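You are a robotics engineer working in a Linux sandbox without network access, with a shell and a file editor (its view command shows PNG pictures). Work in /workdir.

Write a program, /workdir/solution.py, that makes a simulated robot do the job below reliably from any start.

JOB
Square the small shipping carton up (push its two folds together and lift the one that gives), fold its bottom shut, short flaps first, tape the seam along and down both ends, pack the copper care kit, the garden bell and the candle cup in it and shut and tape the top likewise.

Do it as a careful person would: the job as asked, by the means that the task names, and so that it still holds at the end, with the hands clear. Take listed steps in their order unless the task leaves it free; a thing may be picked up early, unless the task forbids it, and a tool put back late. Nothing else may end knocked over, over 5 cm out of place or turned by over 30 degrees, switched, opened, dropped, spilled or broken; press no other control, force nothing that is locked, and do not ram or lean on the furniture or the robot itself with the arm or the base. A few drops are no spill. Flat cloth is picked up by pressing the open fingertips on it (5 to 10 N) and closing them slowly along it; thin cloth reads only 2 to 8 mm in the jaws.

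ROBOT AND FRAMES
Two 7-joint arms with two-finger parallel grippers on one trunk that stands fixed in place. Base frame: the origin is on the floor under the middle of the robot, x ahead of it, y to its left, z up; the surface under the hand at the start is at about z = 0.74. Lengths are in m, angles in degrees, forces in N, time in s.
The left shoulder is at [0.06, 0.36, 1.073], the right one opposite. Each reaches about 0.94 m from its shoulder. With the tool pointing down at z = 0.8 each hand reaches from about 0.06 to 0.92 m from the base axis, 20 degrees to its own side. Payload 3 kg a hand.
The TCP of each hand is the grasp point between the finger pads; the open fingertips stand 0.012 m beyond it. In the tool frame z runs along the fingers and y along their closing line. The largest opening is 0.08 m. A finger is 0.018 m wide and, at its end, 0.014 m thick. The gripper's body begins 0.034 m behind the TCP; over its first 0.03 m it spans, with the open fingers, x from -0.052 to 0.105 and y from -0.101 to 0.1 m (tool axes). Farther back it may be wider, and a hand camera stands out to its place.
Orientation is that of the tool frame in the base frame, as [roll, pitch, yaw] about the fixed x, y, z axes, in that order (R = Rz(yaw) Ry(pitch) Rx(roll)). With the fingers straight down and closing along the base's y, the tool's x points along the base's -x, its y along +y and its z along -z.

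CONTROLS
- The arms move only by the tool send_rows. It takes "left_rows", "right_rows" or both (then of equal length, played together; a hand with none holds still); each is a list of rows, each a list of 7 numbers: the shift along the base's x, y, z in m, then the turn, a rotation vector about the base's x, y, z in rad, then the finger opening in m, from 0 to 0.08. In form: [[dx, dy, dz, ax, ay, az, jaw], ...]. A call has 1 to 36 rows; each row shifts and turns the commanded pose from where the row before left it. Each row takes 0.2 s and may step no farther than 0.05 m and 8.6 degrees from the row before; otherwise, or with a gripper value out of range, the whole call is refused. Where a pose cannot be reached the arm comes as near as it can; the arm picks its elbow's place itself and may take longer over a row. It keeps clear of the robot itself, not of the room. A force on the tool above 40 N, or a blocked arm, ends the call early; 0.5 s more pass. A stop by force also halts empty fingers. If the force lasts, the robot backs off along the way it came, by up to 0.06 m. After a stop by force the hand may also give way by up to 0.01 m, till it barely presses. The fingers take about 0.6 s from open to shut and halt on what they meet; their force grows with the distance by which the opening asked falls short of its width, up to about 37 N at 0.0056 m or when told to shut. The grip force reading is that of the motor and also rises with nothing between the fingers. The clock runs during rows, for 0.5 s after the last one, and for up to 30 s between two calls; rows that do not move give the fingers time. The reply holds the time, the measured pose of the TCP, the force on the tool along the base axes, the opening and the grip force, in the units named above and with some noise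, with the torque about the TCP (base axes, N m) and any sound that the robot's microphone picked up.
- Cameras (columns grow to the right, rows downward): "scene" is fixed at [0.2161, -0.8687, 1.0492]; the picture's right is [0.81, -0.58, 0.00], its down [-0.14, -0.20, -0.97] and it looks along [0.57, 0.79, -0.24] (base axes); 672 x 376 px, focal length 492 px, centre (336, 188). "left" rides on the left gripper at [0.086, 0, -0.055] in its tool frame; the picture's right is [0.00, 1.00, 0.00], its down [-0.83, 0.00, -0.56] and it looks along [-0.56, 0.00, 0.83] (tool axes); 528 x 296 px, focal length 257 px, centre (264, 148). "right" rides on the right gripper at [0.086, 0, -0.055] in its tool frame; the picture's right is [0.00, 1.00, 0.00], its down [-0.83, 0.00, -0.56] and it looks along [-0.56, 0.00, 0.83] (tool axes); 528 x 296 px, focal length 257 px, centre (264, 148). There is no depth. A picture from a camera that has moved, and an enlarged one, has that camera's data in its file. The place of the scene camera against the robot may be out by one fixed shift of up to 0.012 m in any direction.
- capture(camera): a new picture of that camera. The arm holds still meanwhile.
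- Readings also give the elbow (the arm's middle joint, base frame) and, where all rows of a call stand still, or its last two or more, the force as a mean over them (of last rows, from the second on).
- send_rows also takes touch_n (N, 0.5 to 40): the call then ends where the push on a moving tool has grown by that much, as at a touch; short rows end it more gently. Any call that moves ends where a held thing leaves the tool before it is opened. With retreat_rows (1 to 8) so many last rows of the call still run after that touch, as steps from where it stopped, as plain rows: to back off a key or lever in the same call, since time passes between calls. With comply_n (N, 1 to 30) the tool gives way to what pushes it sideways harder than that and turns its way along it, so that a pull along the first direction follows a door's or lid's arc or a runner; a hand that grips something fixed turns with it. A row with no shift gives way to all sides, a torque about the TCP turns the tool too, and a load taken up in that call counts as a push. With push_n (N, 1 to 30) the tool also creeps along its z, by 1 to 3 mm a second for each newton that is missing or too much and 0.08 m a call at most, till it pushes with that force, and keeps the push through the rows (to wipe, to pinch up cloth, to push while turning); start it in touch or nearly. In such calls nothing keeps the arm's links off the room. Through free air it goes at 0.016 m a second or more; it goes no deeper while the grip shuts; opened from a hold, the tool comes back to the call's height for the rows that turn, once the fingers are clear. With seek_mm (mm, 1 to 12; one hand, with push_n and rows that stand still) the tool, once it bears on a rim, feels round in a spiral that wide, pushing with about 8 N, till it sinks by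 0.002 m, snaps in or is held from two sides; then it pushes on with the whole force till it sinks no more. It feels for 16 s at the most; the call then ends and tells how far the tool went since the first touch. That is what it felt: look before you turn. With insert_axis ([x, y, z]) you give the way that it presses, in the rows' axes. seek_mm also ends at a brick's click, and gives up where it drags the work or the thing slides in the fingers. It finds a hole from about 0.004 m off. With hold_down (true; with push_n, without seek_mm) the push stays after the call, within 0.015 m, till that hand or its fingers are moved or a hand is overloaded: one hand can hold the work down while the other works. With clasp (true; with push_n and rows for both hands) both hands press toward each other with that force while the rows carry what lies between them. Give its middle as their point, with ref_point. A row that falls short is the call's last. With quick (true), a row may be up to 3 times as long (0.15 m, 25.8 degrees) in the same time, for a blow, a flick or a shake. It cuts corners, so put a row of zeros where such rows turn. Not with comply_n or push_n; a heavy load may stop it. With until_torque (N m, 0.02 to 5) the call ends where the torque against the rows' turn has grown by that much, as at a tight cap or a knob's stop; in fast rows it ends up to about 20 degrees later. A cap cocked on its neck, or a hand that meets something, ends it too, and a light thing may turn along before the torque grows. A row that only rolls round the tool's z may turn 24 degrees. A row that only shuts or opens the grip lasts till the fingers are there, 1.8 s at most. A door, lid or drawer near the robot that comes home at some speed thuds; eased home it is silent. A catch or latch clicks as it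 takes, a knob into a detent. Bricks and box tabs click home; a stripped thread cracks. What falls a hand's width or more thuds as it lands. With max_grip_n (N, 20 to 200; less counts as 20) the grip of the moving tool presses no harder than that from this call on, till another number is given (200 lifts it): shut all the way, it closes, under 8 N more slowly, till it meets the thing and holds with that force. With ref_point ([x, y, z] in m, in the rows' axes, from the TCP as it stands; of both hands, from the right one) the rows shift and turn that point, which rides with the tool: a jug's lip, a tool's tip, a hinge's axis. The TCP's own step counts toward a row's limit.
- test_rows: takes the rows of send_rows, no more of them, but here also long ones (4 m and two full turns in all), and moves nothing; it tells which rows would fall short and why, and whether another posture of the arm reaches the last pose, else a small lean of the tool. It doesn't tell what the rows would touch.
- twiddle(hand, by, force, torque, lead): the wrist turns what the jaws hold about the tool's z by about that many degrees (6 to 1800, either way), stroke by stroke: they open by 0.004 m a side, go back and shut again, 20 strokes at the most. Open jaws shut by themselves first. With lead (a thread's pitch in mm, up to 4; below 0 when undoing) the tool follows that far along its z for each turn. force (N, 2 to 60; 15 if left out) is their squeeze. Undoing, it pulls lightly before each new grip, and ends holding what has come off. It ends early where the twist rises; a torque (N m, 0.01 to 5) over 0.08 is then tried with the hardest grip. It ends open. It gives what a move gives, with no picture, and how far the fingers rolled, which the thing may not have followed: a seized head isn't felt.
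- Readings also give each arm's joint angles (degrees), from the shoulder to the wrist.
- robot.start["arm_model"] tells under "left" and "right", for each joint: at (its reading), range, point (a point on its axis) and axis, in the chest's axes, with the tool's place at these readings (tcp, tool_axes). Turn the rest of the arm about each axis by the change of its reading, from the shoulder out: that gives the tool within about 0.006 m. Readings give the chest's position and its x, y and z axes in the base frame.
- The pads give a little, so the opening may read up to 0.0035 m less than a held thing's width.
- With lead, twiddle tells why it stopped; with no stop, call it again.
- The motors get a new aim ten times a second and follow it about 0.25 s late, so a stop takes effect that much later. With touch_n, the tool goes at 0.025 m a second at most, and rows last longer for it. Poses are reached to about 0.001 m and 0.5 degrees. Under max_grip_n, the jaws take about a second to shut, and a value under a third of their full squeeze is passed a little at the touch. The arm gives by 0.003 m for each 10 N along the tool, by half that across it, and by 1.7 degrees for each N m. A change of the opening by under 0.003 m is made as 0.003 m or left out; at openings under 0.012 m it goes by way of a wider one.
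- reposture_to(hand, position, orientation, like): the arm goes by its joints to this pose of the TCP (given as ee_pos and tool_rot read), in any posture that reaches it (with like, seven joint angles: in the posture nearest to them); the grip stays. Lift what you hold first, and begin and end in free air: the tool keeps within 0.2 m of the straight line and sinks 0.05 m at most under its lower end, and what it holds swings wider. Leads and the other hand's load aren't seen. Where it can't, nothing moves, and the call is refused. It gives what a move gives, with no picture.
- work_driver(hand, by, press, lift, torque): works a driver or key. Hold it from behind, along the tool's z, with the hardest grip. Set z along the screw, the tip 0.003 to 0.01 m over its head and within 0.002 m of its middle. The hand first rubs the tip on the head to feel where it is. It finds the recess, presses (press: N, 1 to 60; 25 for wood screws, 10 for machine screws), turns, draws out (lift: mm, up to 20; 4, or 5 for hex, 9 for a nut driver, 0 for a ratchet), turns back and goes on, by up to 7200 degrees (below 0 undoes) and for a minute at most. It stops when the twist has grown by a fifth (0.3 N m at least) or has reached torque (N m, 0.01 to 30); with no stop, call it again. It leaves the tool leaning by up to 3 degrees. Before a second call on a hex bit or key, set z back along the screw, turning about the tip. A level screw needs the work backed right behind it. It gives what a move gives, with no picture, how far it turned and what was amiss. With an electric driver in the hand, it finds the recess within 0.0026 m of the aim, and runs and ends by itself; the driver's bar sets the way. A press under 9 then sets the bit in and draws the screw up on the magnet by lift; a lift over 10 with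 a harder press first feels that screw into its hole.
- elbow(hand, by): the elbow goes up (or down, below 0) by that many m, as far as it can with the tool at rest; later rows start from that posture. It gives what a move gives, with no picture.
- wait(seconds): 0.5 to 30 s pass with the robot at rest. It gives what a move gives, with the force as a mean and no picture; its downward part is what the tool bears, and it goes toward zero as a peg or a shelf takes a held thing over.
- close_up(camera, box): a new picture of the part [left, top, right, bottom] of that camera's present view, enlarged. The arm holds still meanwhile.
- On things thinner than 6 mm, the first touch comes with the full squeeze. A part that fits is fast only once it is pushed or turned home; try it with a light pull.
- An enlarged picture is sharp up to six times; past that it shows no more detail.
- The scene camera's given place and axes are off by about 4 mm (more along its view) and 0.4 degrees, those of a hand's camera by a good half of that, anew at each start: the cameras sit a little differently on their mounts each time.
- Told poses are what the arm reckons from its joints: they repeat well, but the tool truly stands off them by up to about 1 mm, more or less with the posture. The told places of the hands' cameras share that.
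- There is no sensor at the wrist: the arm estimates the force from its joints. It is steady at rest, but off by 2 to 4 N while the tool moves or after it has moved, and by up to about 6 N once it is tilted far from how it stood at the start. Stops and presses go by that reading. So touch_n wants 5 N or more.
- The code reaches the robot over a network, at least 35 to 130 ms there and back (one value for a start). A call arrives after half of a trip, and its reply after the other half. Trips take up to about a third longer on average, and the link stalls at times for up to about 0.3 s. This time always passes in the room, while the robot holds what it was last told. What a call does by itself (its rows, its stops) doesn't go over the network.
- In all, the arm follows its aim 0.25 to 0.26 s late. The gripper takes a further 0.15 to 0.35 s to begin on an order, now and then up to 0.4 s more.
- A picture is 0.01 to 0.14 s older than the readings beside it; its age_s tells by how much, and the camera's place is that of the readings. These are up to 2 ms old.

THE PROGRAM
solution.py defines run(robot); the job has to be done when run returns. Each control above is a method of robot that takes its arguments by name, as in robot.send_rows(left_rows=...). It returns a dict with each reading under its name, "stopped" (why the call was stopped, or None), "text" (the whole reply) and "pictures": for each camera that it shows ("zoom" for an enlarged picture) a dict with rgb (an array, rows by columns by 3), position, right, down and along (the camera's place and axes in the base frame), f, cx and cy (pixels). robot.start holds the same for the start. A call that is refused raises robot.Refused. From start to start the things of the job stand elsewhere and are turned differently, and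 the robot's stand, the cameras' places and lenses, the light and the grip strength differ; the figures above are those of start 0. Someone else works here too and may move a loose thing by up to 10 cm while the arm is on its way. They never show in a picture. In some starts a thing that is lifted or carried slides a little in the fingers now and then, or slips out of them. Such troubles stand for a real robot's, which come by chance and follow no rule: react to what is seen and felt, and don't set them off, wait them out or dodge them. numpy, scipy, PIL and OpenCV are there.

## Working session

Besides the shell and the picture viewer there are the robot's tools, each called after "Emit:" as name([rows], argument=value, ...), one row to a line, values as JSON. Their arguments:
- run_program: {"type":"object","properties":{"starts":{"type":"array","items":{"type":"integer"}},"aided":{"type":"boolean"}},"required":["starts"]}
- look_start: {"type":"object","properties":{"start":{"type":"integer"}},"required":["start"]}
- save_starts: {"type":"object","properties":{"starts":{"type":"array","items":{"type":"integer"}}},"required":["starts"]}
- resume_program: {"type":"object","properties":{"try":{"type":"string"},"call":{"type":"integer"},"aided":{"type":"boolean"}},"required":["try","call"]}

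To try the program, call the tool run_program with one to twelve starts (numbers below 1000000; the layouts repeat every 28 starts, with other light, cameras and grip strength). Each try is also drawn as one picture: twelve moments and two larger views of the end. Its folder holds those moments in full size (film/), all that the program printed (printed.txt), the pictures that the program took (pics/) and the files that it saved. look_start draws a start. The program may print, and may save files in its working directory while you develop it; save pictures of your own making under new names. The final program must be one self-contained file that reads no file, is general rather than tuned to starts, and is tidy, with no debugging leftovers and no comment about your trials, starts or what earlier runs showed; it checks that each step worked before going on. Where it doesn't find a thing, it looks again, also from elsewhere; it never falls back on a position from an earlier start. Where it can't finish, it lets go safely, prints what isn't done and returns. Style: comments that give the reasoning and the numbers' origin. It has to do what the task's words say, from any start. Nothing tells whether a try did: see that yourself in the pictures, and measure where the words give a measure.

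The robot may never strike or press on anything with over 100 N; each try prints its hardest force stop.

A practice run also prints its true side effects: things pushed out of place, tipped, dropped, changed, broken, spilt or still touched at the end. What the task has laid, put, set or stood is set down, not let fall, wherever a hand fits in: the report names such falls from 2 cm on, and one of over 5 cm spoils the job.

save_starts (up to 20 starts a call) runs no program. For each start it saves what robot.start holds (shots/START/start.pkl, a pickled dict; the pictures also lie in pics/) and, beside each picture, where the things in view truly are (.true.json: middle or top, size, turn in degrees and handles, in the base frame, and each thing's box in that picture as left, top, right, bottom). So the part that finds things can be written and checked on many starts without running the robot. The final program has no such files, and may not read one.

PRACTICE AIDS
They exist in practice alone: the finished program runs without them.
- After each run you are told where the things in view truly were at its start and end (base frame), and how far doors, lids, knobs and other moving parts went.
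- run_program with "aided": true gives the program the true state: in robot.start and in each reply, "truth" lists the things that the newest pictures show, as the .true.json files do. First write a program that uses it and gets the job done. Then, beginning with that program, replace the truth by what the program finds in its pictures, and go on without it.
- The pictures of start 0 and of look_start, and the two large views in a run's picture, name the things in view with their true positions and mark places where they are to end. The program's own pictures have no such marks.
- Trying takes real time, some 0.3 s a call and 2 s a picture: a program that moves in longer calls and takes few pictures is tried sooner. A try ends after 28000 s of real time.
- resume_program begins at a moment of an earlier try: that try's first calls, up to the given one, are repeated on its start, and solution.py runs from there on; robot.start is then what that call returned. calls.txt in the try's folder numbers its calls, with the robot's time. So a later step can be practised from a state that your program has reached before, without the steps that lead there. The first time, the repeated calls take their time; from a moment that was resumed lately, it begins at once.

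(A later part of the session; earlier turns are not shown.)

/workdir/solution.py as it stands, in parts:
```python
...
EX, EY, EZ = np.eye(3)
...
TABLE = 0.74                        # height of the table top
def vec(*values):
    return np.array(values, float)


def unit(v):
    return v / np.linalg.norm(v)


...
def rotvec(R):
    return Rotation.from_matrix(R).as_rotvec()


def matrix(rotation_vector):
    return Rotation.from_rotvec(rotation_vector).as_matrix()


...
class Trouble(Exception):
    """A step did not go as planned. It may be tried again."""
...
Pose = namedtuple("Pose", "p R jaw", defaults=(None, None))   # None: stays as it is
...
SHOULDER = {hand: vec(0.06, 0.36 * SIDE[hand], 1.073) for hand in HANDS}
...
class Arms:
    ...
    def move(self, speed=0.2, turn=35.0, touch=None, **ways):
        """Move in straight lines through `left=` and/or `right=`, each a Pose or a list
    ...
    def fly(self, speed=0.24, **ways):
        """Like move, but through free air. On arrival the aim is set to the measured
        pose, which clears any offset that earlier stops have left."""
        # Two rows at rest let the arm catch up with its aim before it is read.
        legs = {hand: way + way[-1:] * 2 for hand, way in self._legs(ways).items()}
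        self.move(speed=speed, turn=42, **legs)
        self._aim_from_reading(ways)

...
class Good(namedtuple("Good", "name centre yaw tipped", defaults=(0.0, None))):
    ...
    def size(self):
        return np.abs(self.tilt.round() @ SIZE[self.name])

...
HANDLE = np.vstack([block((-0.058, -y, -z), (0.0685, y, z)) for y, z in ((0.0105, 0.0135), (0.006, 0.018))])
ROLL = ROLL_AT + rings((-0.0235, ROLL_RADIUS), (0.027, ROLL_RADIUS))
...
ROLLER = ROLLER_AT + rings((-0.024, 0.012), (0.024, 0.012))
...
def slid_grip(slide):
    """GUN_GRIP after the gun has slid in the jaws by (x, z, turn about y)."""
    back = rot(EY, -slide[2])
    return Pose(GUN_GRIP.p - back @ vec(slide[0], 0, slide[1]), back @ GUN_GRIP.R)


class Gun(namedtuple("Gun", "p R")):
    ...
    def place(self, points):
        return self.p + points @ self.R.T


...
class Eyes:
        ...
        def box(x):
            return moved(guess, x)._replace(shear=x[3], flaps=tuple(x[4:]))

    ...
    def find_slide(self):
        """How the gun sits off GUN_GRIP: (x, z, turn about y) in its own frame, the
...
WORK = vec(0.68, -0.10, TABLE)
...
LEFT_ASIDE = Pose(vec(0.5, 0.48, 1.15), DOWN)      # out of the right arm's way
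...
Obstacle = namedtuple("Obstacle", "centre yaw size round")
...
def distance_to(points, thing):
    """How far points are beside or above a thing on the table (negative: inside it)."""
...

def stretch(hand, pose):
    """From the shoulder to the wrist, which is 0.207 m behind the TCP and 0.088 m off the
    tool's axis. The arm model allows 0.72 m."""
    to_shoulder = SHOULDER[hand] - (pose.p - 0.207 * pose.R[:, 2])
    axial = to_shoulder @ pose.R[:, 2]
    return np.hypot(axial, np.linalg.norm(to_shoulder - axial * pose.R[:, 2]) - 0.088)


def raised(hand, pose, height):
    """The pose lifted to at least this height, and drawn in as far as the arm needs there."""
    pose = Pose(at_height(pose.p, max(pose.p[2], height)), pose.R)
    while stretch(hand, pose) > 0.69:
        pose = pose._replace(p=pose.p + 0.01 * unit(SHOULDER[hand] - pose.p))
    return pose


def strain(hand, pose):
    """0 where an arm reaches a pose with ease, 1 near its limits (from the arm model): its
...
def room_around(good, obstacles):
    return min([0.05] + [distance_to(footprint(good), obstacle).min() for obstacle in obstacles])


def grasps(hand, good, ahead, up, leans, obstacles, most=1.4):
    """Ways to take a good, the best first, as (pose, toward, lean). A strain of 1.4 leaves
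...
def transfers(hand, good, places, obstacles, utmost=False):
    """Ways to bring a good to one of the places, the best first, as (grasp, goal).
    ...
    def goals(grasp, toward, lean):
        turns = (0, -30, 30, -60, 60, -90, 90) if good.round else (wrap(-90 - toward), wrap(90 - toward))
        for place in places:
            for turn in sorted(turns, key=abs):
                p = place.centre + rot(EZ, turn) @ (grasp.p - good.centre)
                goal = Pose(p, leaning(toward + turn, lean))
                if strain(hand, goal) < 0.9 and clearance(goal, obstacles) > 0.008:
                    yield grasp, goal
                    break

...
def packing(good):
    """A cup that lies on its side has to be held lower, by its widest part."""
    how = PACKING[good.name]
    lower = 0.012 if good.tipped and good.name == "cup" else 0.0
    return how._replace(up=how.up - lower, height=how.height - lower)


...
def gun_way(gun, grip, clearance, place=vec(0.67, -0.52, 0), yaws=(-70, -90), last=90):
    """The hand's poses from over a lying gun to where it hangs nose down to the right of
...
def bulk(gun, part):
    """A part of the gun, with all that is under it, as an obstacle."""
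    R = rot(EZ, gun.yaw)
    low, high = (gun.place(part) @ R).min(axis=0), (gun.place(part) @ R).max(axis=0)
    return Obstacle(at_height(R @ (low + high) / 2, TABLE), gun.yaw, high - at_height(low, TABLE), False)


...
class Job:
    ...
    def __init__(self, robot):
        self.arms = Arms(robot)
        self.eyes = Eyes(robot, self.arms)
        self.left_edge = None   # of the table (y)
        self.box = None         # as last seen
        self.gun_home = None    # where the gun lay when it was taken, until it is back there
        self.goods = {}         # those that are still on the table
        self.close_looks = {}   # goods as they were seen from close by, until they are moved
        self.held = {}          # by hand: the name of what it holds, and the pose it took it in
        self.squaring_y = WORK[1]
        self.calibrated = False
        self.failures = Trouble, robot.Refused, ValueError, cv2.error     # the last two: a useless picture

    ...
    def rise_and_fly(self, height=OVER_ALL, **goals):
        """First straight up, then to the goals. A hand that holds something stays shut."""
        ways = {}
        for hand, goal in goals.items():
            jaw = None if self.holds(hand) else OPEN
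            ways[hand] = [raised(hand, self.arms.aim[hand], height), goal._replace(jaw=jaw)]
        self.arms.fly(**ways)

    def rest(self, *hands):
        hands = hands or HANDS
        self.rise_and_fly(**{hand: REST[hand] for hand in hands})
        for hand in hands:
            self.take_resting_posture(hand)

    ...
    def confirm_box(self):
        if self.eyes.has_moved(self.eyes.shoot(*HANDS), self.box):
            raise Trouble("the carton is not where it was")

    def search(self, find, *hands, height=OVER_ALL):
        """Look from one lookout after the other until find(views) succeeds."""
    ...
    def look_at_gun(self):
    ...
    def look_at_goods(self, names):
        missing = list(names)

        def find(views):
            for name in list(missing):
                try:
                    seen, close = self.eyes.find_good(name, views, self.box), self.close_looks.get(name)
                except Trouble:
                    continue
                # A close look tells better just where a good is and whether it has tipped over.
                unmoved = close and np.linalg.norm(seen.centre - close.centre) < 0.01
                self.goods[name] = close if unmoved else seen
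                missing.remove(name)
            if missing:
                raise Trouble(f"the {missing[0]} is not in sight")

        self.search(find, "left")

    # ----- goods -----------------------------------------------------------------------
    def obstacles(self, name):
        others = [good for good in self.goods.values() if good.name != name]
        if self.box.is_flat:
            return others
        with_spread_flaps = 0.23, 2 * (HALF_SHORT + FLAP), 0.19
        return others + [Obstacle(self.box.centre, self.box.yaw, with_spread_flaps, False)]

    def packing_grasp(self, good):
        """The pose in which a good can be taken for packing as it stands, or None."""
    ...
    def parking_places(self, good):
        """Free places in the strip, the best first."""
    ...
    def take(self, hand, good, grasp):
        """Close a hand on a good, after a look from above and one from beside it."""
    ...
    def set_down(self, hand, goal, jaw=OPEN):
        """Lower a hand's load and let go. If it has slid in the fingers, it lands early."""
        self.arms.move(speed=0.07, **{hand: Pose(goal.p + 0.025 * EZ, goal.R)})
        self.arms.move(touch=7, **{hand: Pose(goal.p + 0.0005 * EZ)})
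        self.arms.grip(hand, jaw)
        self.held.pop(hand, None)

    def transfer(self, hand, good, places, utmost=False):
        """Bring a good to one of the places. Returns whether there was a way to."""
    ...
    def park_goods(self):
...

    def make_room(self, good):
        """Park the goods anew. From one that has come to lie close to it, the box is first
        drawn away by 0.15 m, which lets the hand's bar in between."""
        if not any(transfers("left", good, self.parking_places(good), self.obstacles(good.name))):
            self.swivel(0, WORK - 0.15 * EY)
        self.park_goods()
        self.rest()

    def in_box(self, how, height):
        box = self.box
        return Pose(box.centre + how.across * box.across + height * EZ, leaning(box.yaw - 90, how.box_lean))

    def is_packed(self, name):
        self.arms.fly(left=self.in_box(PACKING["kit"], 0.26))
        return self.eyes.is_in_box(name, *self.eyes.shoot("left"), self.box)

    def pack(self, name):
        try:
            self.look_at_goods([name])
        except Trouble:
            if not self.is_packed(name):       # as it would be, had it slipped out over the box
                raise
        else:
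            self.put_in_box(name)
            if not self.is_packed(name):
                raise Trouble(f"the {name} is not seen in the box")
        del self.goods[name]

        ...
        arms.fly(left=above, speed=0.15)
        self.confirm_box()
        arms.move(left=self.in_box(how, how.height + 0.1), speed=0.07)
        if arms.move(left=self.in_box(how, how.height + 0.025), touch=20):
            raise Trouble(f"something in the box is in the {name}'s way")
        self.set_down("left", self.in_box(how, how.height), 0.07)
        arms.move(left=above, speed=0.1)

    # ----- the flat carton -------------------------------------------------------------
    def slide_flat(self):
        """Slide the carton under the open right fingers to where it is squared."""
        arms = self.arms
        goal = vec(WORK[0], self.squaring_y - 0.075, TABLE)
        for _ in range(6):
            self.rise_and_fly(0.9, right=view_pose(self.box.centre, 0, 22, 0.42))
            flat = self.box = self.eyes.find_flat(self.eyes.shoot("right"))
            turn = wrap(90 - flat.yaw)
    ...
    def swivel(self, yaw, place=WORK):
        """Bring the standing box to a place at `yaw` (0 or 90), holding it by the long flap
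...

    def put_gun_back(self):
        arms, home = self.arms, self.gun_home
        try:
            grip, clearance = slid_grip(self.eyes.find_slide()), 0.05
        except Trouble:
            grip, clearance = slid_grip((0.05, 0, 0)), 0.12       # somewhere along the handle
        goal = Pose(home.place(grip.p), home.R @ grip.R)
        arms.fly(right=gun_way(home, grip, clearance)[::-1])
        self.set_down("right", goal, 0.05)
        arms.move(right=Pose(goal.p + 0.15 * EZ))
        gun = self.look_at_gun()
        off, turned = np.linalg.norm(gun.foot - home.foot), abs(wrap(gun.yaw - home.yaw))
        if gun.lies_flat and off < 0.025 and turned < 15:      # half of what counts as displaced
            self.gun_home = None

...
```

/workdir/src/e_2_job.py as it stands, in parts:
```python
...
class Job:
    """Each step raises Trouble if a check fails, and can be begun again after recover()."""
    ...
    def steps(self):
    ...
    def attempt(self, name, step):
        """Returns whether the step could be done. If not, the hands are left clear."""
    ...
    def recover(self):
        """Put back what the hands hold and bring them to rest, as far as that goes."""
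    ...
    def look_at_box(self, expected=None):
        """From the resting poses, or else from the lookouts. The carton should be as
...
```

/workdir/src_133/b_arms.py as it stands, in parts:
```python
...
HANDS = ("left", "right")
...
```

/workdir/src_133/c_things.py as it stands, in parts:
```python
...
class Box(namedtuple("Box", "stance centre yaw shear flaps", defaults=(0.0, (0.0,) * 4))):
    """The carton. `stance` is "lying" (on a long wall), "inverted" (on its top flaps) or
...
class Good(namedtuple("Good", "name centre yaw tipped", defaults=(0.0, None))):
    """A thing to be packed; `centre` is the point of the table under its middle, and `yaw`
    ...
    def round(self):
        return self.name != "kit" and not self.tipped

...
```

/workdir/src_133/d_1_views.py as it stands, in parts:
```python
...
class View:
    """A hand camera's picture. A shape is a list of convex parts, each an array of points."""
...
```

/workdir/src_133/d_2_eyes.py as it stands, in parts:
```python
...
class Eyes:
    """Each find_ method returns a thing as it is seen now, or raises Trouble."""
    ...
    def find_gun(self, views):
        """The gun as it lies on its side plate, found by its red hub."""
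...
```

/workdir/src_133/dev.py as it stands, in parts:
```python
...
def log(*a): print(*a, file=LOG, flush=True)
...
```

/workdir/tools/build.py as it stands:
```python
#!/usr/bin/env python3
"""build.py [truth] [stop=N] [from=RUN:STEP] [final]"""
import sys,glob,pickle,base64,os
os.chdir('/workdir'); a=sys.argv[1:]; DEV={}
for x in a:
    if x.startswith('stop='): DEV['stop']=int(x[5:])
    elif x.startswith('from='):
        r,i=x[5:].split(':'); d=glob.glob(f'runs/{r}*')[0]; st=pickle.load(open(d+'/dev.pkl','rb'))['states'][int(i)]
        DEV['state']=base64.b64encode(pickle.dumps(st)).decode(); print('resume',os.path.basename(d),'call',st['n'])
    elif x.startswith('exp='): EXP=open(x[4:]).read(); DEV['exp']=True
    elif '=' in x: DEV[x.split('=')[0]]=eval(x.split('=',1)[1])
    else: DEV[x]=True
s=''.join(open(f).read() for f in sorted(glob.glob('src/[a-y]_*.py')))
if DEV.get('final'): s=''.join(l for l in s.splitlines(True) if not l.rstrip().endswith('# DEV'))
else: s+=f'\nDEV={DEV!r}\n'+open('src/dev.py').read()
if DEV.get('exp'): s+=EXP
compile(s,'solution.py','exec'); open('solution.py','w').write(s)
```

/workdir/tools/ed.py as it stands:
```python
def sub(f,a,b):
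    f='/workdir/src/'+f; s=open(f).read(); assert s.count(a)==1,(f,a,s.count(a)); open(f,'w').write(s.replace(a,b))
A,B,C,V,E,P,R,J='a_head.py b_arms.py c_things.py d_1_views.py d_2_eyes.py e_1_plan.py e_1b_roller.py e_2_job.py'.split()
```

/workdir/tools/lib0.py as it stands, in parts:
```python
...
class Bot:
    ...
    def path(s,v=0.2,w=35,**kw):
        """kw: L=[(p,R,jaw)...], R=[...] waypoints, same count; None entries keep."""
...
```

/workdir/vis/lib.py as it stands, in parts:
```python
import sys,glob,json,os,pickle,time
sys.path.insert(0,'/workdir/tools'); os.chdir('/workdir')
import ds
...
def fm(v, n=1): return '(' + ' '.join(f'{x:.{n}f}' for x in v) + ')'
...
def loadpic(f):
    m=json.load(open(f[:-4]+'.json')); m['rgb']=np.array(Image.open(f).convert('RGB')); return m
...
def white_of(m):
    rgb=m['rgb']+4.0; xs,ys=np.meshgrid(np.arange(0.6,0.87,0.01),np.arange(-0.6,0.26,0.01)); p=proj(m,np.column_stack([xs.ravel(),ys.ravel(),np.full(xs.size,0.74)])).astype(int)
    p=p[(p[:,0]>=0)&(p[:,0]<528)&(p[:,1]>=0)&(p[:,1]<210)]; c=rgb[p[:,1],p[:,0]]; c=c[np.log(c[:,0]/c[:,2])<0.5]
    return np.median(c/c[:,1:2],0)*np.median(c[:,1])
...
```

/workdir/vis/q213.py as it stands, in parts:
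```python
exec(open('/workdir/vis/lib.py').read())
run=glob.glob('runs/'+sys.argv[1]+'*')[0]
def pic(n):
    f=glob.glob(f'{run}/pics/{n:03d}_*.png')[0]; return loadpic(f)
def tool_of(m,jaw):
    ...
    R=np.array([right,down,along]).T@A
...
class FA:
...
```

View /workdir/v/a.png

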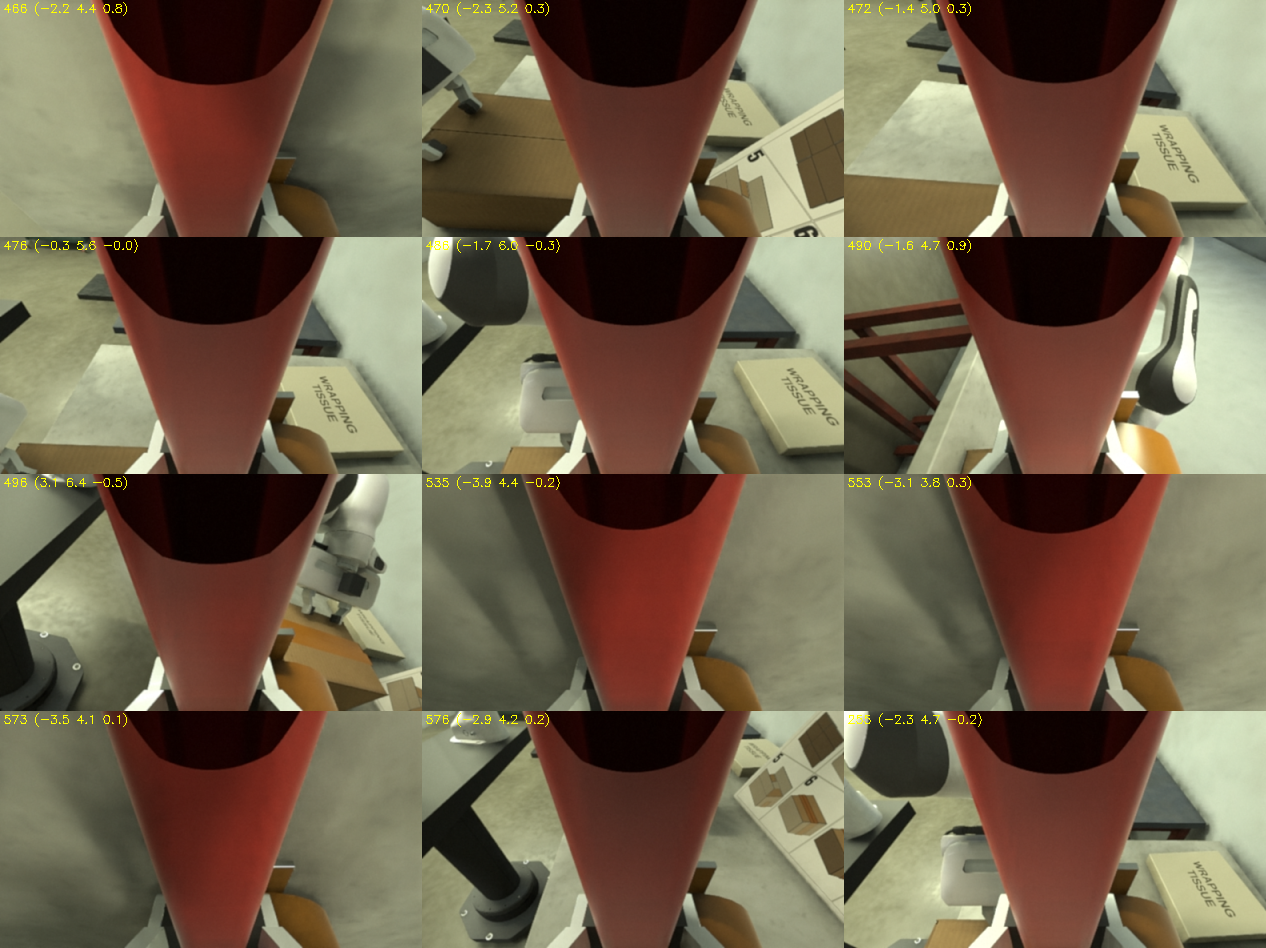

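```bash
cd /workdir && ls *.py exp* 2>/dev/null | head -40; ls -t exp/ 2>/dev/null | head; f=$(grep -l "191" exp/* 2>/dev/null | head -1); echo $f; ls -td runs/* | head -20 | tr '\n' ' '; cat tools/lg.sh tools/last.sh; sed -n 1,58p src/d_2_eyes.py
```

```text
sol_133.py
solution.py

runs/135_start213 runs/135_start207 runs/135_start208 runs/135_start218 runs/135_start210 runs/135_start217 runs/135_start214 runs/135_start215 runs/135_start212 runs/135_start209 runs/135_start219 runs/135_start216 runs/134_start206 runs/134_start197 runs/134_start195 runs/134_start196 runs/134_start201 runs/134_start198 runs/134_start205 runs/134_start200 #!/bin/bash
# log of a run: lg.sh [run-prefix] [from-regex] ; joints dropped unless Q=1
cd /workdir; d=$(ls -d runs/${1:-}* | tail -1)
if [ -n "$2" ]; then sed -n "/$2/,\$p" $d/log.txt; else cat $d/log.txt; fi | if [ -z "$Q" ]; then sed -E 's/ q\([^)]*\)//g'; else cat; fi | sed -E 's/0\.([0-9]{3})/.\1/g' | cut -c1-260
#!/bin/bash
# montage of the pictures of the last run: cols scale [pattern]
cd /workdir; d=$(ls -d runs/* | tail -1); python3 tools/mont.py v/a.png ${1:-3} ${2:-0.8} $(ls $d/pics/*${3}*.png | grep -v /000_)


# ---------------------------------------------------------------------------------------
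# Finding the things
# ---------------------------------------------------------------------------------------
GOOD_COLOUR = {"kit": "blue", "bell": "brown", "cup": "green or brown"}
NEAREST = 0.0165                                # the hand cameras' least distance
CELL = 0.004                                   # of the maps of the table
MAP_X = np.arange(0.44, 0.98, CELL)            # up to the leaflet, whose drawings are brown too
MAP_Y = np.arange(-0.85, 0.52, CELL)


def disc(radius):
    """A kernel that averages a map over a disc."""
    steps = np.arange(-int(radius / CELL), int(radius / CELL) + 1) * CELL
    inside = (np.hypot(*np.meshgrid(steps, steps)) <= radius).astype(np.float32)
    return inside / inside.sum()


def peaks(response, count):
    """The places on the table of a map's highest peaks, at least 40 mm apart."""
    response, places = response.copy(), []
    for _ in range(count):
        row, column = np.unravel_index(np.argmax(response), response.shape)
        if response[row, column] < 0.15:
            break
        places.append(vec(MAP_X[row], MAP_Y[column], TABLE))
        cv2.circle(response, (int(column), int(row)), int(0.04 / CELL), 0, -1)
    return places


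def colour_map(views, colour, height):
    """Where the views show a colour at this height over the table."""
    def total(image_of):
        return sum(view.from_above(image_of(view), MAP_X, MAP_Y, TABLE + height) for view in views)
    return total(lambda view: view.free * view.mask(colour)) / np.maximum(total(lambda view: view.free), 1)


def moved(thing, x):
    return thing._replace(centre=vec(x[0], x[1], TABLE), yaw=x[2])


def scaled(thing, x):
    """The shape of a thing at (x, y, yaw, scale). A camera that sits a few millimetres
    off along its view shows things 1 or 2 % too large or too small."""
    thing = moved(thing, x)
    return [thing.centre + x[3] * (part - thing.centre) for part in thing.shape()]


class Eyes:
    """Each find_ method returns a thing as it is seen now, or raises Trouble."""

    def __init__(self, robot, arms):
        self.robot, self.arms = robot, arms
        self.mount = {hand: np.zeros(6) for hand in HANDS}
        self.white = {}
        self.views = []         # the newest ones
```

```bash
cd /workdir && grep -n "def find_good" -A62 src/d_2_eyes.py; grep -n "def calibrate" -A22 src/d_2_eyes.py; grep -n "def has_moved" -A16 src/d_2_eyes.py; sed -n 1,60p src/c_things.py
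```

```text
233:    def find_good(self, name, views, box, was_tipped=None):
234-        """On the table, beside the carton. It is taken to stand or lie as it did, unless
235-        another way fits clearly better."""
236-        for view in views:
237-            view.ignore(box.shape())
238-        chart = colour_map(views, GOOD_COLOUR[name], 0.02)
239-        patch, surroundings = (cv2.filter2D(chart, -1, disc(radius)) for radius in (0.024, 0.06))
240-        places = peaks(1.6 * patch - 2 * surroundings, 4)
241-        best, top = None, 0.5
242-        for tipped in sorted([None, *TIPPING[name]], key=lambda way: way != was_tipped):
243-            yaws = range(0, 360, 60) if tipped else (0, 60, 120) if name == "kit" else (0,)
244-            needed = top if tipped == was_tipped else top + 0.2 if best else 0.6
245-            for start in [Good(name, place, yaw, tipped) for place in places for yaw in yaws]:
246-                good, rating = self.rate_good(views, start)
247-                if rating > max(top, needed):
248-                    best, top = good, rating
249-            if top > 0.75:
250-                break
251-        self.met = top  # DEV
252-        if best is None:
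253-            raise Trouble(f"the {name} is not in sight")
254-        return best
255-
256-    @staticmethod
257-    def rate_good(views, start):
258-        colour = GOOD_COLOUR[start.name]
259-        turn = 0 if start.round else 16
260-        x = climb(lambda x: overlap(views, scaled(start, x), colour),
261-                  (*start.centre[:2], start.yaw, 1), (0.008, 0.008, turn, 0))
262-        x, met = fit(views, lambda x: {colour: scaled(start, x)}, x, (0.01, 0.01, max(turn, 0.001), 0.012))
263-        good = moved(start, x)
264-        # Seen from above, bell and cup are both copper discs; the cup's wall adds green.
265-        areas = [view.draw(good.shape()) * view.free for view in views]
266-        green = sum((area * view.green).sum() for area, view in zip(areas, views)) / max(np.sum(areas), 1)
267-        if good.name != "kit" and (green > 0.015) != (good.name == "cup"):
268-            return good, 0.0
269-        return good, met * min(1.0, max(view.share(good.shape(), colour) for view in views) / 0.7)
270-
271-    # ----- tape gun --------------------------------------------------------------------
272-    def find_gun(self, views):
273-        """The gun as it lies on its side plate, found by its red hub."""
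274-        def gun(x):
275-            return Gun(vec(x[0], x[1], TABLE + GUN_HEIGHT) - rot(EZ, x[2]) @ ROLL_AT, rot(EZ, x[2]))
276-
277-        def shapes(x):
278-            handle, hub, roll = (gun(x).place(part) for part in (HANDLE, HUB, ROLL))
279-            return {"red": [handle, hub], "red or orange": [handle, roll]}
280-
281-        def score(x):
282-            return overlap(views, shapes(x)["red"], "red")
283-
284-        for place in peaks(cv2.filter2D(colour_map(views, "red", 0.055), -1, disc(0.035)), 2):
285-            x = max((vec(*place[:2], yaw) for yaw in range(-180, 180, 6)), key=score)
286-            x, met = fit(views, shapes, climb(score, x, (0.008, 0.008, 4)), (0.01, 0.01, 5))
287-            self.met = met  # DEV
288-            if met > 0.5:
289-                return gun(x)
290-        raise Trouble("the tape gun is not in sight")
291-
292-    @staticmethod
293-    def find_fallen_gun(views, box):
294-        """The gun as it may have come to rest otherwise, found by its red handle. It takes
295-        views from several sides to tell a raised handle from one that lies farther off."""
113:    def calibrate(self, views, flat):
114-        """Fit the cameras' mounts together with the flat carton, seen from several sides.
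115-        The mounts are known to be off by about 0.25 degrees and 2 to 3 mm."""
116-        def mounts(x):
117-            return {"left": x[3:9], "right": x[9:]}
118-
119-        x, met = fit(views, lambda x: {"brown": moved(flat, x).shape()},
120-                     np.r_[flat.centre[:2], flat.yaw, np.zeros(12)],
121-                     [0.02, 0.02, 5] + [0.005, 0.005, 0.005, 0.002, 0.002, 0.003] * 2, mounts)
122-        if met < 0.7:
123-            raise Trouble("the pictures of the flat carton do not agree")
124-        self.mount = mounts(x)
125-        return moved(flat, x)
126-
127-    def find_box(self, views, guesses):
128-        """The first of the guesses that can be made to fit well, else the best one."""
129-        best, top = None, 0.55
130-        for guess in guesses:
131-            box, met = self.fit_box(views, guess)
132-            if met > top:
133-                best, top = box, met
134-            if top > 0.75:
135-                break
162:    def has_moved(views, box):
163-        """Whether a place 2 cm or more away explains the pictures clearly better."""
164-        views = [view for view in views if view.faces(box.shape())]
165-
166-        def score(x):
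167-            return overlap(views, moved(box, x).shape(), "brown")
168-
169-        here = np.r_[box.centre[:2], box.yaw]
170-        best = climb(score, here, (0.04, 0.04, 0))
171-        return np.linalg.norm(best - here) > 0.02 and score(best) - score(here) > 0.05 * abs(score(best))
172-
173-    @staticmethod
174-    def short_flap_angles(views, box):
175-        """Folded short flaps lie inside the box's outline. Their free edges are sought
176-        as the step from their lit top to the dark inside."""
177-        angles = np.arange(66.0, 125)
178-        found = []


# ---------------------------------------------------------------------------------------
# The things of the job (sizes measured on them)
# ---------------------------------------------------------------------------------------
BOARD = 0.0036           # thickness of the corrugated board
HALF_LONG = 0.1118       # middle of the box to the middle of a short wall
HALF_SHORT = 0.0768      # middle of the box to the middle of a long wall
WALL = 0.111             # height of the walls
FLAP = 0.075             # hinge to free edge
FLAT_SHEAR = -88.0       # the flat carton is a tube that is sheared this far


def block(low, high):
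    """The corners of a block whose edges run along the axes."""
    return np.array([(x, y, z) for x in (low[0], high[0]) for y in (low[1], high[1])
                     for z in (low[2], high[2])], float)


def rings(*profile):
    """Points of a body of revolution about z, from (height, radius) pairs."""
    around = np.arange(0, 360, 10)
    return np.vstack([np.column_stack([r * cos(around), r * sin(around), np.full(len(around), z)])
                      for z, r in profile])


class Box(namedtuple("Box", "stance centre yaw shear flaps", defaults=(0.0, (0.0,) * 4))):
    """The carton. `stance` is "lying" (on a long wall), "inverted" (on its top flaps) or
    "upright". `centre` is the point of the table under its middle, `yaw` the direction
    of the long walls and `shear` how far the short walls lean that way. On the flat
    carton, yaw thus points from the raised fold, which gives, to the other one.
    `flaps` holds how far the upper flaps are bent inward: the short ones at +along and
    -along, then the long ones at +across and -across."""

    @property
    def is_flat(self):
        return self.shear < -80

    @property
    def along(self):
        return heading(self.yaw)

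    @property
    def across(self):
        return heading(self.yaw + 90)

    @property
    def hinge(self):
        """Height over the table of the upper long flaps' hinges."""
        return FLAP + WALL + 0.0005 if self.stance == "inverted" else WALL + 0.002

    def point(self, along, across, up):
        """A point in the box's own directions; `up` counts from the long flaps' hinges."""
        return self.centre + along * self.along + across * self.across + (self.hinge + up) * EZ

    def shape(self):
        """Convex parts: the four upper flaps, the walls as one, and straight lower flaps."""
        long, short = HALF_LONG - BOARD / 2, HALF_SHORT - BOARD / 2     # inside
        if self.stance == "lying":
            wide, axis = EZ, -self.across
```

```bash
cd /workdir && grep -n "^SIZE" -A2 src/c_things.py; grep -n "packing_grasp\|look_at_goods\|self.obstacles" src/e_2_job.py; cat tools/ed.py; grep -rl "def experiment" --include=*.py . 2>/dev/null | grep -v runs/ | xargs ls -t | head -5
```

```text
83:SIZE = {"kit": (0.092, 0.050, 0.032), "bell": (0.053, 0.053, 0.051), "cup": (0.049, 0.049, 0.038)}
84-GOOD_SHAPE = {
85-    "kit": [block((-0.045, -0.0247, 0), (0.045, 0.0247, 0.033))],
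178:        self.look_at_goods(SIZE)
195:    def look_at_goods(self, names):
221:    def packing_grasp(self, good):
224:        for pose, _, _ in grasps("left", good, how.ahead, how.up, [how.lean], self.obstacles(good.name)):
236:        return in_strip and self.packing_grasp(good) is not None
246:                room = room_around(place, self.obstacles(good.name))
247:                if room > 0.025 and self.packing_grasp(place):
255:        obstacles = self.obstacles(good.name) + [flat]
293:        for grasp, goal in transfers(hand, good, places, self.obstacles(good.name), utmost):
310:        others = self.obstacles("kit")
332:            self.look_at_goods(self.goods)
342:        if not any(transfers("left", good, self.parking_places(good), self.obstacles(good.name))):
357:            self.look_at_goods([name])
369:        if self.packing_grasp(self.goods[name]) is None:
373:        how, grasp = packing(good), self.packing_grasp(good)
def sub(f,a,b):
    f='/workdir/src/'+f; s=open(f).read(); assert s.count(a)==1,(f,a,s.count(a)); open(f,'w').write(s.replace(a,b))
A,B,C,V,E,P,R,J='a_head.py b_arms.py c_things.py d_1_views.py d_2_eyes.py e_1_plan.py e_1b_roller.py e_2_job.py'.split()
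./ex/t18.py
./ex/t17.py
./ex/t16.py
./ex/t15.py
./ex/t14.py
```

```bash
cd /workdir && cat ex/t18.py; cat > /tmp/e1.py <<'E'
import sys; sys.path.insert(0,'/workdir/tools')
from ed import *
# ---- planning: the forearm and the way between grasp and goal
sub(P,'''def stretch(hand, pose):''','''def arm_passes(hand, start, end, obstacles):
    """Whether hand and forearm, which is 0.11 m thick, get past the standing box. The
    forearm is taken to run straight to the shoulder; in fact the elbow is higher."""
    tall = [obstacle for obstacle in obstacles if obstacle.size[2] > 0.1]
    for t in np.linspace(0, 1, 7) if tall else ():
        pose = Pose(start.p + t * (end.p - start.p), matrix(t * rotvec(end.R @ start.R.T)) @ start.R)
        axis, wrist = pose.R[:, 2], pose.p - 0.207 * pose.R[:, 2]
        joint = wrist + 0.088 * unit(np.cross(axis, np.cross(SHOULDER[hand] - wrist, axis)))
        forearm = np.vstack([wrist, np.linspace(joint, SHOULDER[hand], 20)])
        if clearance(pose, tall) < 0 or min(distance_to(forearm, o).min() for o in tall) < 0.055:
            return False
    return True


def stretch(hand, pose):''')
sub(P,'''                if strain(hand, goal) < 0.9 and clearance(goal, obstacles) > 0.008:
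                    yield''','''                if (strain(hand, goal) < 0.9 and clearance(goal, obstacles) > 0.008 and
                        arm_passes(hand, grasp, goal, obstacles)):
                    yield''')
# ---- job
sub(J,'''        self.gun_home = None    # where''','''        self.gun_parts = []     # as obstacles, once a good has come to lie on the gun's side
        self.gun_home = None    # where''')
sub(J,'''    def look_at_goods(self, names):''','''    def look_at_goods(self, names, hand="left"):''')
sub(J,'''        self.search(find, "left")

''','''        self.search(find, hand)

''')
sub(J,'''        return others + [Obstacle(self.box.centre, self.box.yaw, with_spread_flaps, False)]

    def packing_grasp(self, good):''','''        return others + self.gun_parts + [Obstacle(self.box.centre, self.box.yaw, with_spread_flaps, False)]

    def packing_grasp(self, good, hand="left"):''')
sub(J,'''in grasps("left", good, how.ahead, how.up, [how.lean], self.obstacles(good.name)):
            if strain("left", pose) < 0.9''','''in grasps(hand, good, how.ahead, how.up, [how.lean], self.obstacles(good.name)):
            if strain(hand, pose) < 0.9''')
a=open('/workdir/src/'+J).read()
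old=a[a.index("    def make_room(self, good):"):a.index("    def in_box(self")]
sub(J,old,'''    def ready_on_left(self, good):
        """If need be, park the goods anew. From one that has come to lie close to it, the
        box is first drawn away by 0.15 m, which lets the hand's bar in between."""
        if self.packing_grasp(good) is None:
            if not any(transfers("left", good, self.parking_places(good), self.obstacles(good.name))):
                self.swivel(0, WORK - 0.15 * EY)
            self.park_goods()
            self.rest()
        self.swivel(0)

    def ready_on_right(self, good):
        """A good that has rolled past the box is packed by the right hand, which may have to
        bring it nearer first. The box gives way by 0.08 m, as far as that hand reaches into it."""
        self.rest()
        self.swivel(0, WORK + 0.08 * EY)
        self.rise_and_fly(left=LEFT_ASIDE)
        gun = self.look_at_gun()
        self.gun_parts = [bulk(gun, part) for part in (HANDLE, ROLL, ROLLER)]
        if self.packing_grasp(good, "right") is None:
            places = [good._replace(centre=vec(x, y, TABLE), yaw=-90.0)
                      for x in np.arange(0.78, 0.59, -0.03) for y in np.arange(-0.38, -0.25, 0.03)]
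            free = [place for place in places if room_around(place, self.obstacles(good.name)) > 0.03 and
                    self.packing_grasp(place, "right")]
            if any(self.transfer("right", good, free, utmost) for utmost in (False, True)):
                self.look_at_goods([good.name], "right")

''')
a=open('/workdir/src/'+J).read()
old=a[a.index("    def pack(self, name):"):a.index("    # ----- the flat carton")]
sub(J,old,'''    def is_on_table(self, name):
        """A good that has slipped out of the fingers may be in the box already, or beyond it."""
        try:
            self.look_at_goods([name])
        except Trouble:
            if self.is_packed(name):
                return False
            self.rest("left")
            self.look_at_goods([name], "right")
        return True

    def pack(self, name):
        if self.is_on_table(name):
            good = self.goods[name]
            if good.centre[1] > WORK[1] - 0.03:
                self.ready_on_left(good)
                self.put_in_box("left", name)
            else:
                self.ready_on_right(good)
                self.put_in_box("right", name)
                self.rest("right")
            if not self.is_packed(name):
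                raise Trouble(f"the {name} is not seen in the box")
        del self.goods[name]

    def put_in_box(self, hand, name):
        arms, good = self.arms, self.goods[name]
        how, grasp = packing(good), self.packing_grasp(good, hand)
        if grasp is None:
            raise Trouble(f"there is no room to take the {name}")
        self.take(hand, good, grasp)
        above = self.in_box(how, 0.26)
        arms.move(speed=0.1, **{hand: raised(hand, arms.aim[hand], above.p[2])})
        arms.fly(speed=0.15, **{hand: above})
        self.confirm_box()
        arms.move(speed=0.07, **{hand: self.in_box(how, how.height + 0.1)})
        if arms.move(touch=20, **{hand: self.in_box(how, how.height + 0.025)}):
            raise Trouble(f"something in the box is in the {name}'s way")
        self.set_down(hand, self.in_box(how, how.height), 0.07)
        arms.move(speed=0.1, **{hand: above})

''')
a=open('/workdir/src/'+J).read()
old=a[a.index("    def put_gun_back(self):"):a.index("        self.set_down(\"right\", goal, 0.05)")]
sub(J,old,'''    def gun_hold(self):
        """The grip on the gun as it is now, and the clearance to carry it with. A gun that
        cannot be made out has slid along its handle. Most of the handle's length is then
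        allowed for, so that it is laid down short rather than in the spare rolls ahead."""
        try:
            return slid_grip(self.eyes.find_slide()), 0.05
        except Trouble:
            return slid_grip((0.09, 0, 0)), 0.09

    def put_gun_back(self):
        arms, home = self.arms, self.gun_home
        level = gun_way(home, *self.gun_hold())[1:]
        arms.fly(right=level[::-1])
        grip, clearance = self.gun_hold()       # again, for it slides most easily while it hangs
        arms.fly(right=gun_way(home, grip, clearance)[1::-1])
        goal = Pose(home.place(grip.p), home.R @ grip.R)
''')
E
python3 /tmp/e1.py && python3 tools/build.py final && diff solution.py sol_133.py | wc -l; cp sol_133.py solution.py
```

```text
def experiment(job, spy):
    spy.step = '9 pack'
    job.box = Box('upright', WORK, 0.0, -2.6, (0.0, 0.0, -60.0, -60.0)); job.left_edge = 0.42
    job.eyes.white = {h: vec(*w) for h, w in DEV['white'].items()}
    Job.recover(job); job.look_at_box(); job.look_at_goods(SIZE); print(job.goods)
    print(job.attempt('pack', lambda: job.pack('kit')))
160
```

```bash
cd /workdir && python3 - <<'E'
import sys; sys.path.insert(0,'/workdir/tools')
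from ed import *
sub(J,"return slid_grip((0.09, 0, 0)), 0.09","return slid_grip((0.09, 0, 0)), 0.12")
E
cat > ex/t19.py <<'E'
def experiment(job, spy):
    spy.step = '10 pack'
    job.box = Box('upright', WORK, 0.0, -2.6, (0.0, 0.0, -60.0, -60.0)); job.left_edge = 0.36
    job.eyes.white = {h: vec(*w) for h, w in DEV['white'].items()}
    job.goods = {'cup': Good('cup', vec(0.599, 0.285, TABLE)), 'bell': Good('bell', vec(0.78, 0.2, TABLE))}
    Job.recover(job); job.look_at_box()
    for name, step in job.steps()[10:DEV.get('upto', 13)]:
        spy.step = name; log('==', name); print(name, job.attempt(name, step))
E
cat > vis/white.py <<'E'
exec(open('/workdir/vis/lib.py').read())
run=glob.glob('runs/'+sys.argv[1]+'*')[0]
print({h:[round(float(x),1) for x in white_of(loadpic(sorted(glob.glob(f'{run}/pics/00[1-9]_{h}.png'))[0]))] for h in HANDS})
E
W=$(python3 vis/white.py 135_start208); echo $W; sed -n '358,378p' runs/135_start208/calls.txt | tr '\n' ';'; python3 tools/build.py exp=ex/t19.py "white=$W" n=374
```

```text
{'left': [163.0, 163.0, 130.6], 'right': [151.0, 148.0, 114.5]}
358 613.7 s send_rows;359 616.9 s send_rows;360 618.0 s reposture_to;361 619.4 s send_rows;362 619.5 s capture;363 619.5 s capture;364 622.5 s send_rows;365 622.6 s capture;366 626.0 s send_rows;367 626.1 s capture;368 626.2 s capture;369 627.6 s send_rows;370 629.4 s send_rows;371 632.4 s send_rows;372 633.9 s send_rows;373 634.9 s send_rows;374 638.7 s send_rows;375 638.8 s capture;376 638.9 s capture;377 640.4 s send_rows;378 640.6 s capture;
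```

Emit:
resume_program(try="135_start208", call=374, aided=true)

```text
start 208: the program ran to its end; ended at 817 s after 107 calls; force stops 0; side effects: none; picture: runs/136_start208/film.png
truly, at the start (base frame, m): small shipping carton middle [0.7, -0.209, 0.742], turned -81.0 degrees; copper care kit middle [0.676, 0.158, 0.756], turned 168.0 degrees; small shipping carton inside top [0.651, -0.217, 0.818], turned -81.0 degrees; garden bell middle [0.752, 0.0, 0.765], turned -21.0 degrees; candle cup middle [0.823, 0.151, 0.759], turned -133.0 degrees; small shipping carton back bottom flap middle [0.63, -0.372, 0.751], turned to 0.0 degrees (shut 90.0, open 0.0); small shipping carton right bottom flap middle [0.64, -0.406, 0.744], turned to -0.0 degrees (shut 90.0, open 0.0); small shipping carton front bottom flap middle [0.607, -0.224, 0.742], turned to 0.0 degrees (shut 90.0, open 0.0); small shipping carton left bottom flap middle [0.605, -0.188, 0.748], turned to 0.0 degrees (shut 90.0, open 0.0); small shipping carton back wall middle [0.723, -0.357, 0.751], turned to 178.0 degrees (shut 90.0, open 0.0); small shipping carton right wall middle [0.729, -0.392, 0.744], turned to 2.0 degrees (shut 90.0, open 0.0); small shipping carton left wall middle [0.694, -0.174, 0.748], turned to 2.0 degrees (shut 90.0, open 0.0); small shipping carton back top flap middle [0.816, -0.342, 0.751], turned to 0.0 degrees (shut 90.0, open 0.0); small shipping carton right top flap middle [0.817, -0.378, 0.744], turned to -0.0 degrees (shut 90.0, open 0.0)
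truly, at the end (base frame, m): small shipping carton middle [0.678, -0.023, 0.797], turned 0.0 degrees; copper care kit middle [0.68, -0.11, 0.76], turned -91.0 degrees; garden bell middle [0.681, -0.133, 0.801], turned 22.0 degrees; candle cup middle [0.681, -0.076, 0.795], turned -118.0 degrees; small shipping carton front top flap middle [0.678, -0.018, 0.891], turned to -7.1 degrees (shut 90.0, open 0.0); small shipping carton back top flap middle [0.684, -0.181, 0.891], turned to -7.1 degrees (shut 90.0, open 0.0); small shipping carton left top flap middle [0.569, -0.1, 0.887], turned to -0.0 degrees (shut 90.0, open 0.0); small shipping carton left wall middle [0.569, -0.1, 0.797], turned to 87.4 degrees (shut 90.0, open 0.0); small shipping carton right top flap middle [0.793, -0.1, 0.887], turned to 0.0 degrees (shut 90.0, open 0.0); small shipping carton back wall middle [0.684, -0.177, 0.797], turned to 92.6 degrees (shut 90.0, open 0.0)
truly, parts that move: small shipping carton back bottom flap turns from 90 (shut) to 0 (open) degrees: 0 at the start, -4.4 to 90.4 on the way, 90 at the end; small shipping carton right bottom flap turns from 90 (shut) to 0 (open) degrees: -0 at the start, -0 to 158 on the way, 90.7 at the end; small shipping carton front bottom flap turns from 90 (shut) to 0 (open) degrees: 0 at the start, 0 to 90.4 on the way, 90.3 at the end; small shipping carton left bottom flap turns from 90 (shut) to 0 (open) degrees: 0 at the start, 0 to 160.7 on the way, 92.3 at the end; small shipping carton back wall turns from 90 (shut) to 0 (open) degrees: 178 at the start, 49.7 to 178 on the way, 92.6 at the end; small shipping carton right wall turns from 90 (shut) to 0 (open) degrees: 2 at the start, 2 to 130.3 on the way, 87.4 at the end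; small shipping carton left wall turns from 90 (shut) to 0 (open) degrees: 2 at the start, 2 to 130.3 on the way, 87.4 at the end; small shipping carton back top flap turns from 90 (shut) to 0 (open) degrees: 0 at the start, -120.8 to 42.8 on the way, -7.1 at the end
pack the bell True
pack the cup True
raise the top's long flaps True
ok 16 calls 481
```

```bash
cd /workdir && tools/lg.sh 136 | grep -v "rise_and\|back_off" | cut -c1-170 | head -75
```

```text
377 [643] rest:1413<recover:1374 L p(.536 .072 1.201) F(2 0 -1) g80.1 
378 [645] rest:1413<recover:1374 R p(.535 -.272 1.201) F(1 0 -0) g80.1 
   > find_box upright (.6797 -.2495) yaw 0.2 shear -2.3 flaps (2 2 -64 -58) met 0.89 err (0.1 0.1) 0.2 true shear -2.6 flaps (0 -0 -61 -55) tilt 90
== pack the bell
381 [648] look_at_goods:1519<is_on_table:1684 L p(.610 .120 1.196) F(2 -2 0) g80.1 
   > find_good bell (.9550 -.4150) -0  met 0.91 err (-4.0 5.0) -0.0 tilt 0
383 [651] rest:1413<ready_on_right:1660 L p(.535 .072 1.202) F(-0 -1 -3) g80.1 R p(.536 -.272 1.201) F(1 2 0) g80.1 
384 [654] swivel:1891<ready_on_right:1661 R p(.680 -.426 .923) F(0 -1 0) g49.9 
   > has_moved False
387 [656] swivel:1893<ready_on_right:1661 R p(.679 -.377 .888) F(-1 -2 1) g49.9 
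388 [657] swivel:1894<ready_on_right:1661 R p(.679 -.377 .888) F(-1 -2 1) g3.3 
389 [661] swivel:1897<ready_on_right:1661 R p(.680 -.148 .889) F(-0 -2 2) g3.3 
390 [662] swivel:1898<ready_on_right:1661 R p(.680 -.149 .888) F(-1 -3 3) g40.3 
391 [664] swivel:1899<ready_on_right:1661 R p(.680 -.197 .922) F(0 -3 2) g40.3 
392 [668] rest:1413<swivel:1900 R p(.537 -.272 1.201) F(2 -1 -0) g80.1 
   > find_box upright (.6809 -.0223) yaw -0.1 shear -2.6 flaps (3 0 -63 -57) met 0.87 err (-0.3 -1.9) -0.1 true shear -2.6 flaps (0 -0 -61 -55) tilt 90
395 [671] ready_on_right:1662<pack:1699 L p(.501 .480 1.150) F(2 0 -2) g80.1 
396 [674] look_at_gun:1499<ready_on_right:1663 R p(.619 -.480 1.164) F(-0 0 0) g80.1 
   > find_gun (.7199 -.6657) 28.3 met 0.96
399 [682] take:1573<transfer:1606 R p(.943 -.413 .865) F(2 -0 0) g80.1 
   > find_good bell (.9595 -.4204) -0  met 1.00 err (0.5 -0.4) -0.0 tilt 0
401 [683] take:1580<transfer:1606 R p(.949 -.418 .814) F(3 -2 0) g80.1 
402 [686] take:1581<transfer:1606 R p(.949 -.417 .764) F(2 -2 1) g80.1 
   > lies_there True
404 [688] take:1586<transfer:1606 R p(.949 -.417 .765) F(2 -1 1) g39.8 
405 [690] transfer:1607<<genexpr>:1670 R p(.949 -.418 .833) F(1 -2 -0) g39.8 
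406 [692] transfer:1608<<genexpr>:1670 R p(.770 -.377 .835) F(0 -1 0) g38.7 
407 [693] set_down:1593<transfer:1609 R p(.770 -.377 .788) F(3 -1 0) g38.7 
408 [695] set_down:1594<transfer:1609 R p(.770 -.378 .767) F(2 -2 6) g38.7 
409 [697] set_down:1595<transfer:1609 R p(.770 -.377 .767) F(1 -1 -0) g79.9 
410 [704] look_at_goods:1519<ready_on_right:1671 R p(.619 -.480 1.165) F(2 -1 1) g79.9 
   > find_good bell (.7808 -.3820) 0  met 1.00 err (-2.2 -1.0) 0.0 tilt 0
412 [708] take:1573<put_in_box:1711 R p(.780 -.382 .864) F(-0 -0 -2) g79.9 
   > find_good bell (.7832 -.3822) 0  met 0.97 err (0.2 -1.2) 0.0 tilt 0
414 [710] take:1580<put_in_box:1711 R p(.784 -.383 .815) F(0 -0 1) g79.9 
415 [712] take:1581<put_in_box:1711 R p(.784 -.383 .764) F(2 -0 2) g79.9 
   > lies_there True
417 [714] take:1586<put_in_box:1711 R p(.784 -.383 .764) F(2 0 2) g42.2 
418 [717] put_in_box:1713<pack:1700 R p(.783 -.383 1.001) F(0 -1 -2) g42.2 
419 [721] put_in_box:1714<pack:1700 R p(.682 -.056 1.001) F(2 -0 -1) g42.2 
   > has_moved False
422 [723] put_in_box:1716<pack:1700 R p(.681 -.056 .901) F(2 -1 -2) g42.2 
423 [727] put_in_box:1717<pack:1700 R p(.681 -.056 .825) F(3 -2 -1) g42.2 
424 [728] set_down:1593<put_in_box:1719 R p(.681 -.056 .825) F(2 -2 -1) g42.2 
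425 [729] set_down:1594<put_in_box:1719 R p(.681 -.056 .802) F(0 -0 2) g42.2 
426 [731] set_down:1595<put_in_box:1719 R p(.681 -.056 .802) F(0 -0 3) g70.4 
427 [733] put_in_box:1720<pack:1700 R p(.680 -.056 1.000) F(2 -1 0) g70.4 
428 [736] rest:1413<pack:1701 R p(.536 -.272 1.202) F(1 0 2) g80.1 
429 [738] take_resting_posture:1421<rest:1415 R p(.536 -.272 1.202) F(-1 -1 0) g80.1 
430 [742] is_packed:1678<pack:1702 L p(.680 -.053 1.000) F(-1 -3 -3) g80.1 
   > is_in_box True
== pack the cup
432 [746] look_at_goods:1519<is_on_table:1684 L p(.610 .120 1.197) F(2 0 -1) g80.1 
   > find_good cup (.5966 .2832) 0  met 0.97 err (-2.4 -1.8) 0.0 tilt 0
434 [749] swivel:1891<ready_on_left:1655 R p(.681 -.199 .922) F(-2 -2 3) g49.9 
   > has_moved False
437 [750] swivel:1893<ready_on_left:1655 R p(.680 -.149 .889) F(-0 -1 2) g49.9 
438 [752] swivel:1894<ready_on_left:1655 R p(.680 -.150 .889) F(-0 -1 2) g3.3 
439 [754] swivel:1897<ready_on_left:1655 R p(.680 -.228 .889) F(-1 0 1) g3.3 
440 [756] swivel:1898<ready_on_left:1655 R p(.680 -.228 .889) F(-1 0 1) g40.3 
441 [757] swivel:1899<ready_on_left:1655 R p(.680 -.276 .923) F(-1 0 3) g40.3 
442 [761] rest:1413<swivel:1900 R p(.536 -.272 1.202) F(2 -0 2) g80.1 
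   > find_box upright (.6801 -.0978) yaw -0.2 shear -2.6 flaps (2 1 -61 -60) met 0.85 err (0.2 1.2) -0.2 true shear -2.6 flaps (0 -0 -61 -55) tilt 90
445 [764] take:1573<put_in_box:1711 L p(.597 .283 .877) F(0 1 -1) g80.1 
   > find_good cup (.5983 .2842) 0  met 0.99 err (-0.7 -0.8) 0.0 tilt 0
447 [765] take:1580<put_in_box:1711 L p(.598 .284 .828) F(0 -0 -0) g80.1 
448 [768] take:1581<put_in_box:1711 L p(.598 .284 .778) F(2 1 -1) g80.1 
   > lies_there True
450 [769] take:1586<put_in_box:1711 L p(.598 .284 .778) F(2 1 -1) g47.7 
451 [772] put_in_box:1713<pack:1697 L p(.598 .284 1.000) F(1 2 -2) g47.7 
452 [776] put_in_box:1714<pack:1697 L p(.680 -.076 1.000) F(1 0 -1) g47.7 
   > has_moved False
455 [778] put_in_box:1716<pack:1697 L p(.680 -.076 .915) F(1 -0 -2) g47.7 
456 [782] put_in_box:1717<pack:1697 L p(.680 -.076 .840) F(2 -1 -2) g47.7 
457 [782] set_down:1593<put_in_box:1719 L p(.680 -.076 .840) F(2 -0 -1) g47.7 
```

```bash
cd /workdir && cat > vis/callof.py <<'E'
import sys,glob
run=glob.glob(f'/workdir/runs/{sys.argv[1]}*')[0]
caps=[l.split()[0] for l in open(run+'/calls.txt') if 'capture' in l]
pics=sorted(f.split('/')[-1] for f in glob.glob(run+'/pics/*.png') if '/000_' not in f)
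print(len(caps),len(pics),{p:c for p,c in zip(pics,caps) if str(int(p[:3])) in sys.argv[2:]})
E
python3 vis/callof.py 135_start213 227 230 496 504; python3 vis/callof.py 135_start208 491 492 478
cat > vis/q213b.py <<'E'
exec(open('/workdir/vis/q213.py').read().split("class FA")[0])
E=Eyes.__new__(Eyes)
for n in map(int,sys.argv[3:]):
    m=pic(n); g=E.find_gun([View('right',m,tool_of(m,0.08),white,np.zeros(6))]); print(n,fm(g.p,4),round(g.yaw,1))
E
python3 vis/q213b.py 135_start213 5 227 504 584; python3 vis/white.py 135_start213
```

```text
165 165 {'227_right.png': '193', '230_right.png': '196', '496_right.png': '447', '504_right.png': '454'}
173 173 {'478_right.png': '431', '491_left.png': '443', '492_right.png': '444'}
227 (0.7446 -0.6599 0.7690) 10.8
504 (0.8192 -0.6468 0.7690) 11.1
584 (0.7454 -0.6599 0.7690) 10.9
{'left': [150.1, 155.0, 128.1], 'right': [152.5, 156.0, 124.8]}
```

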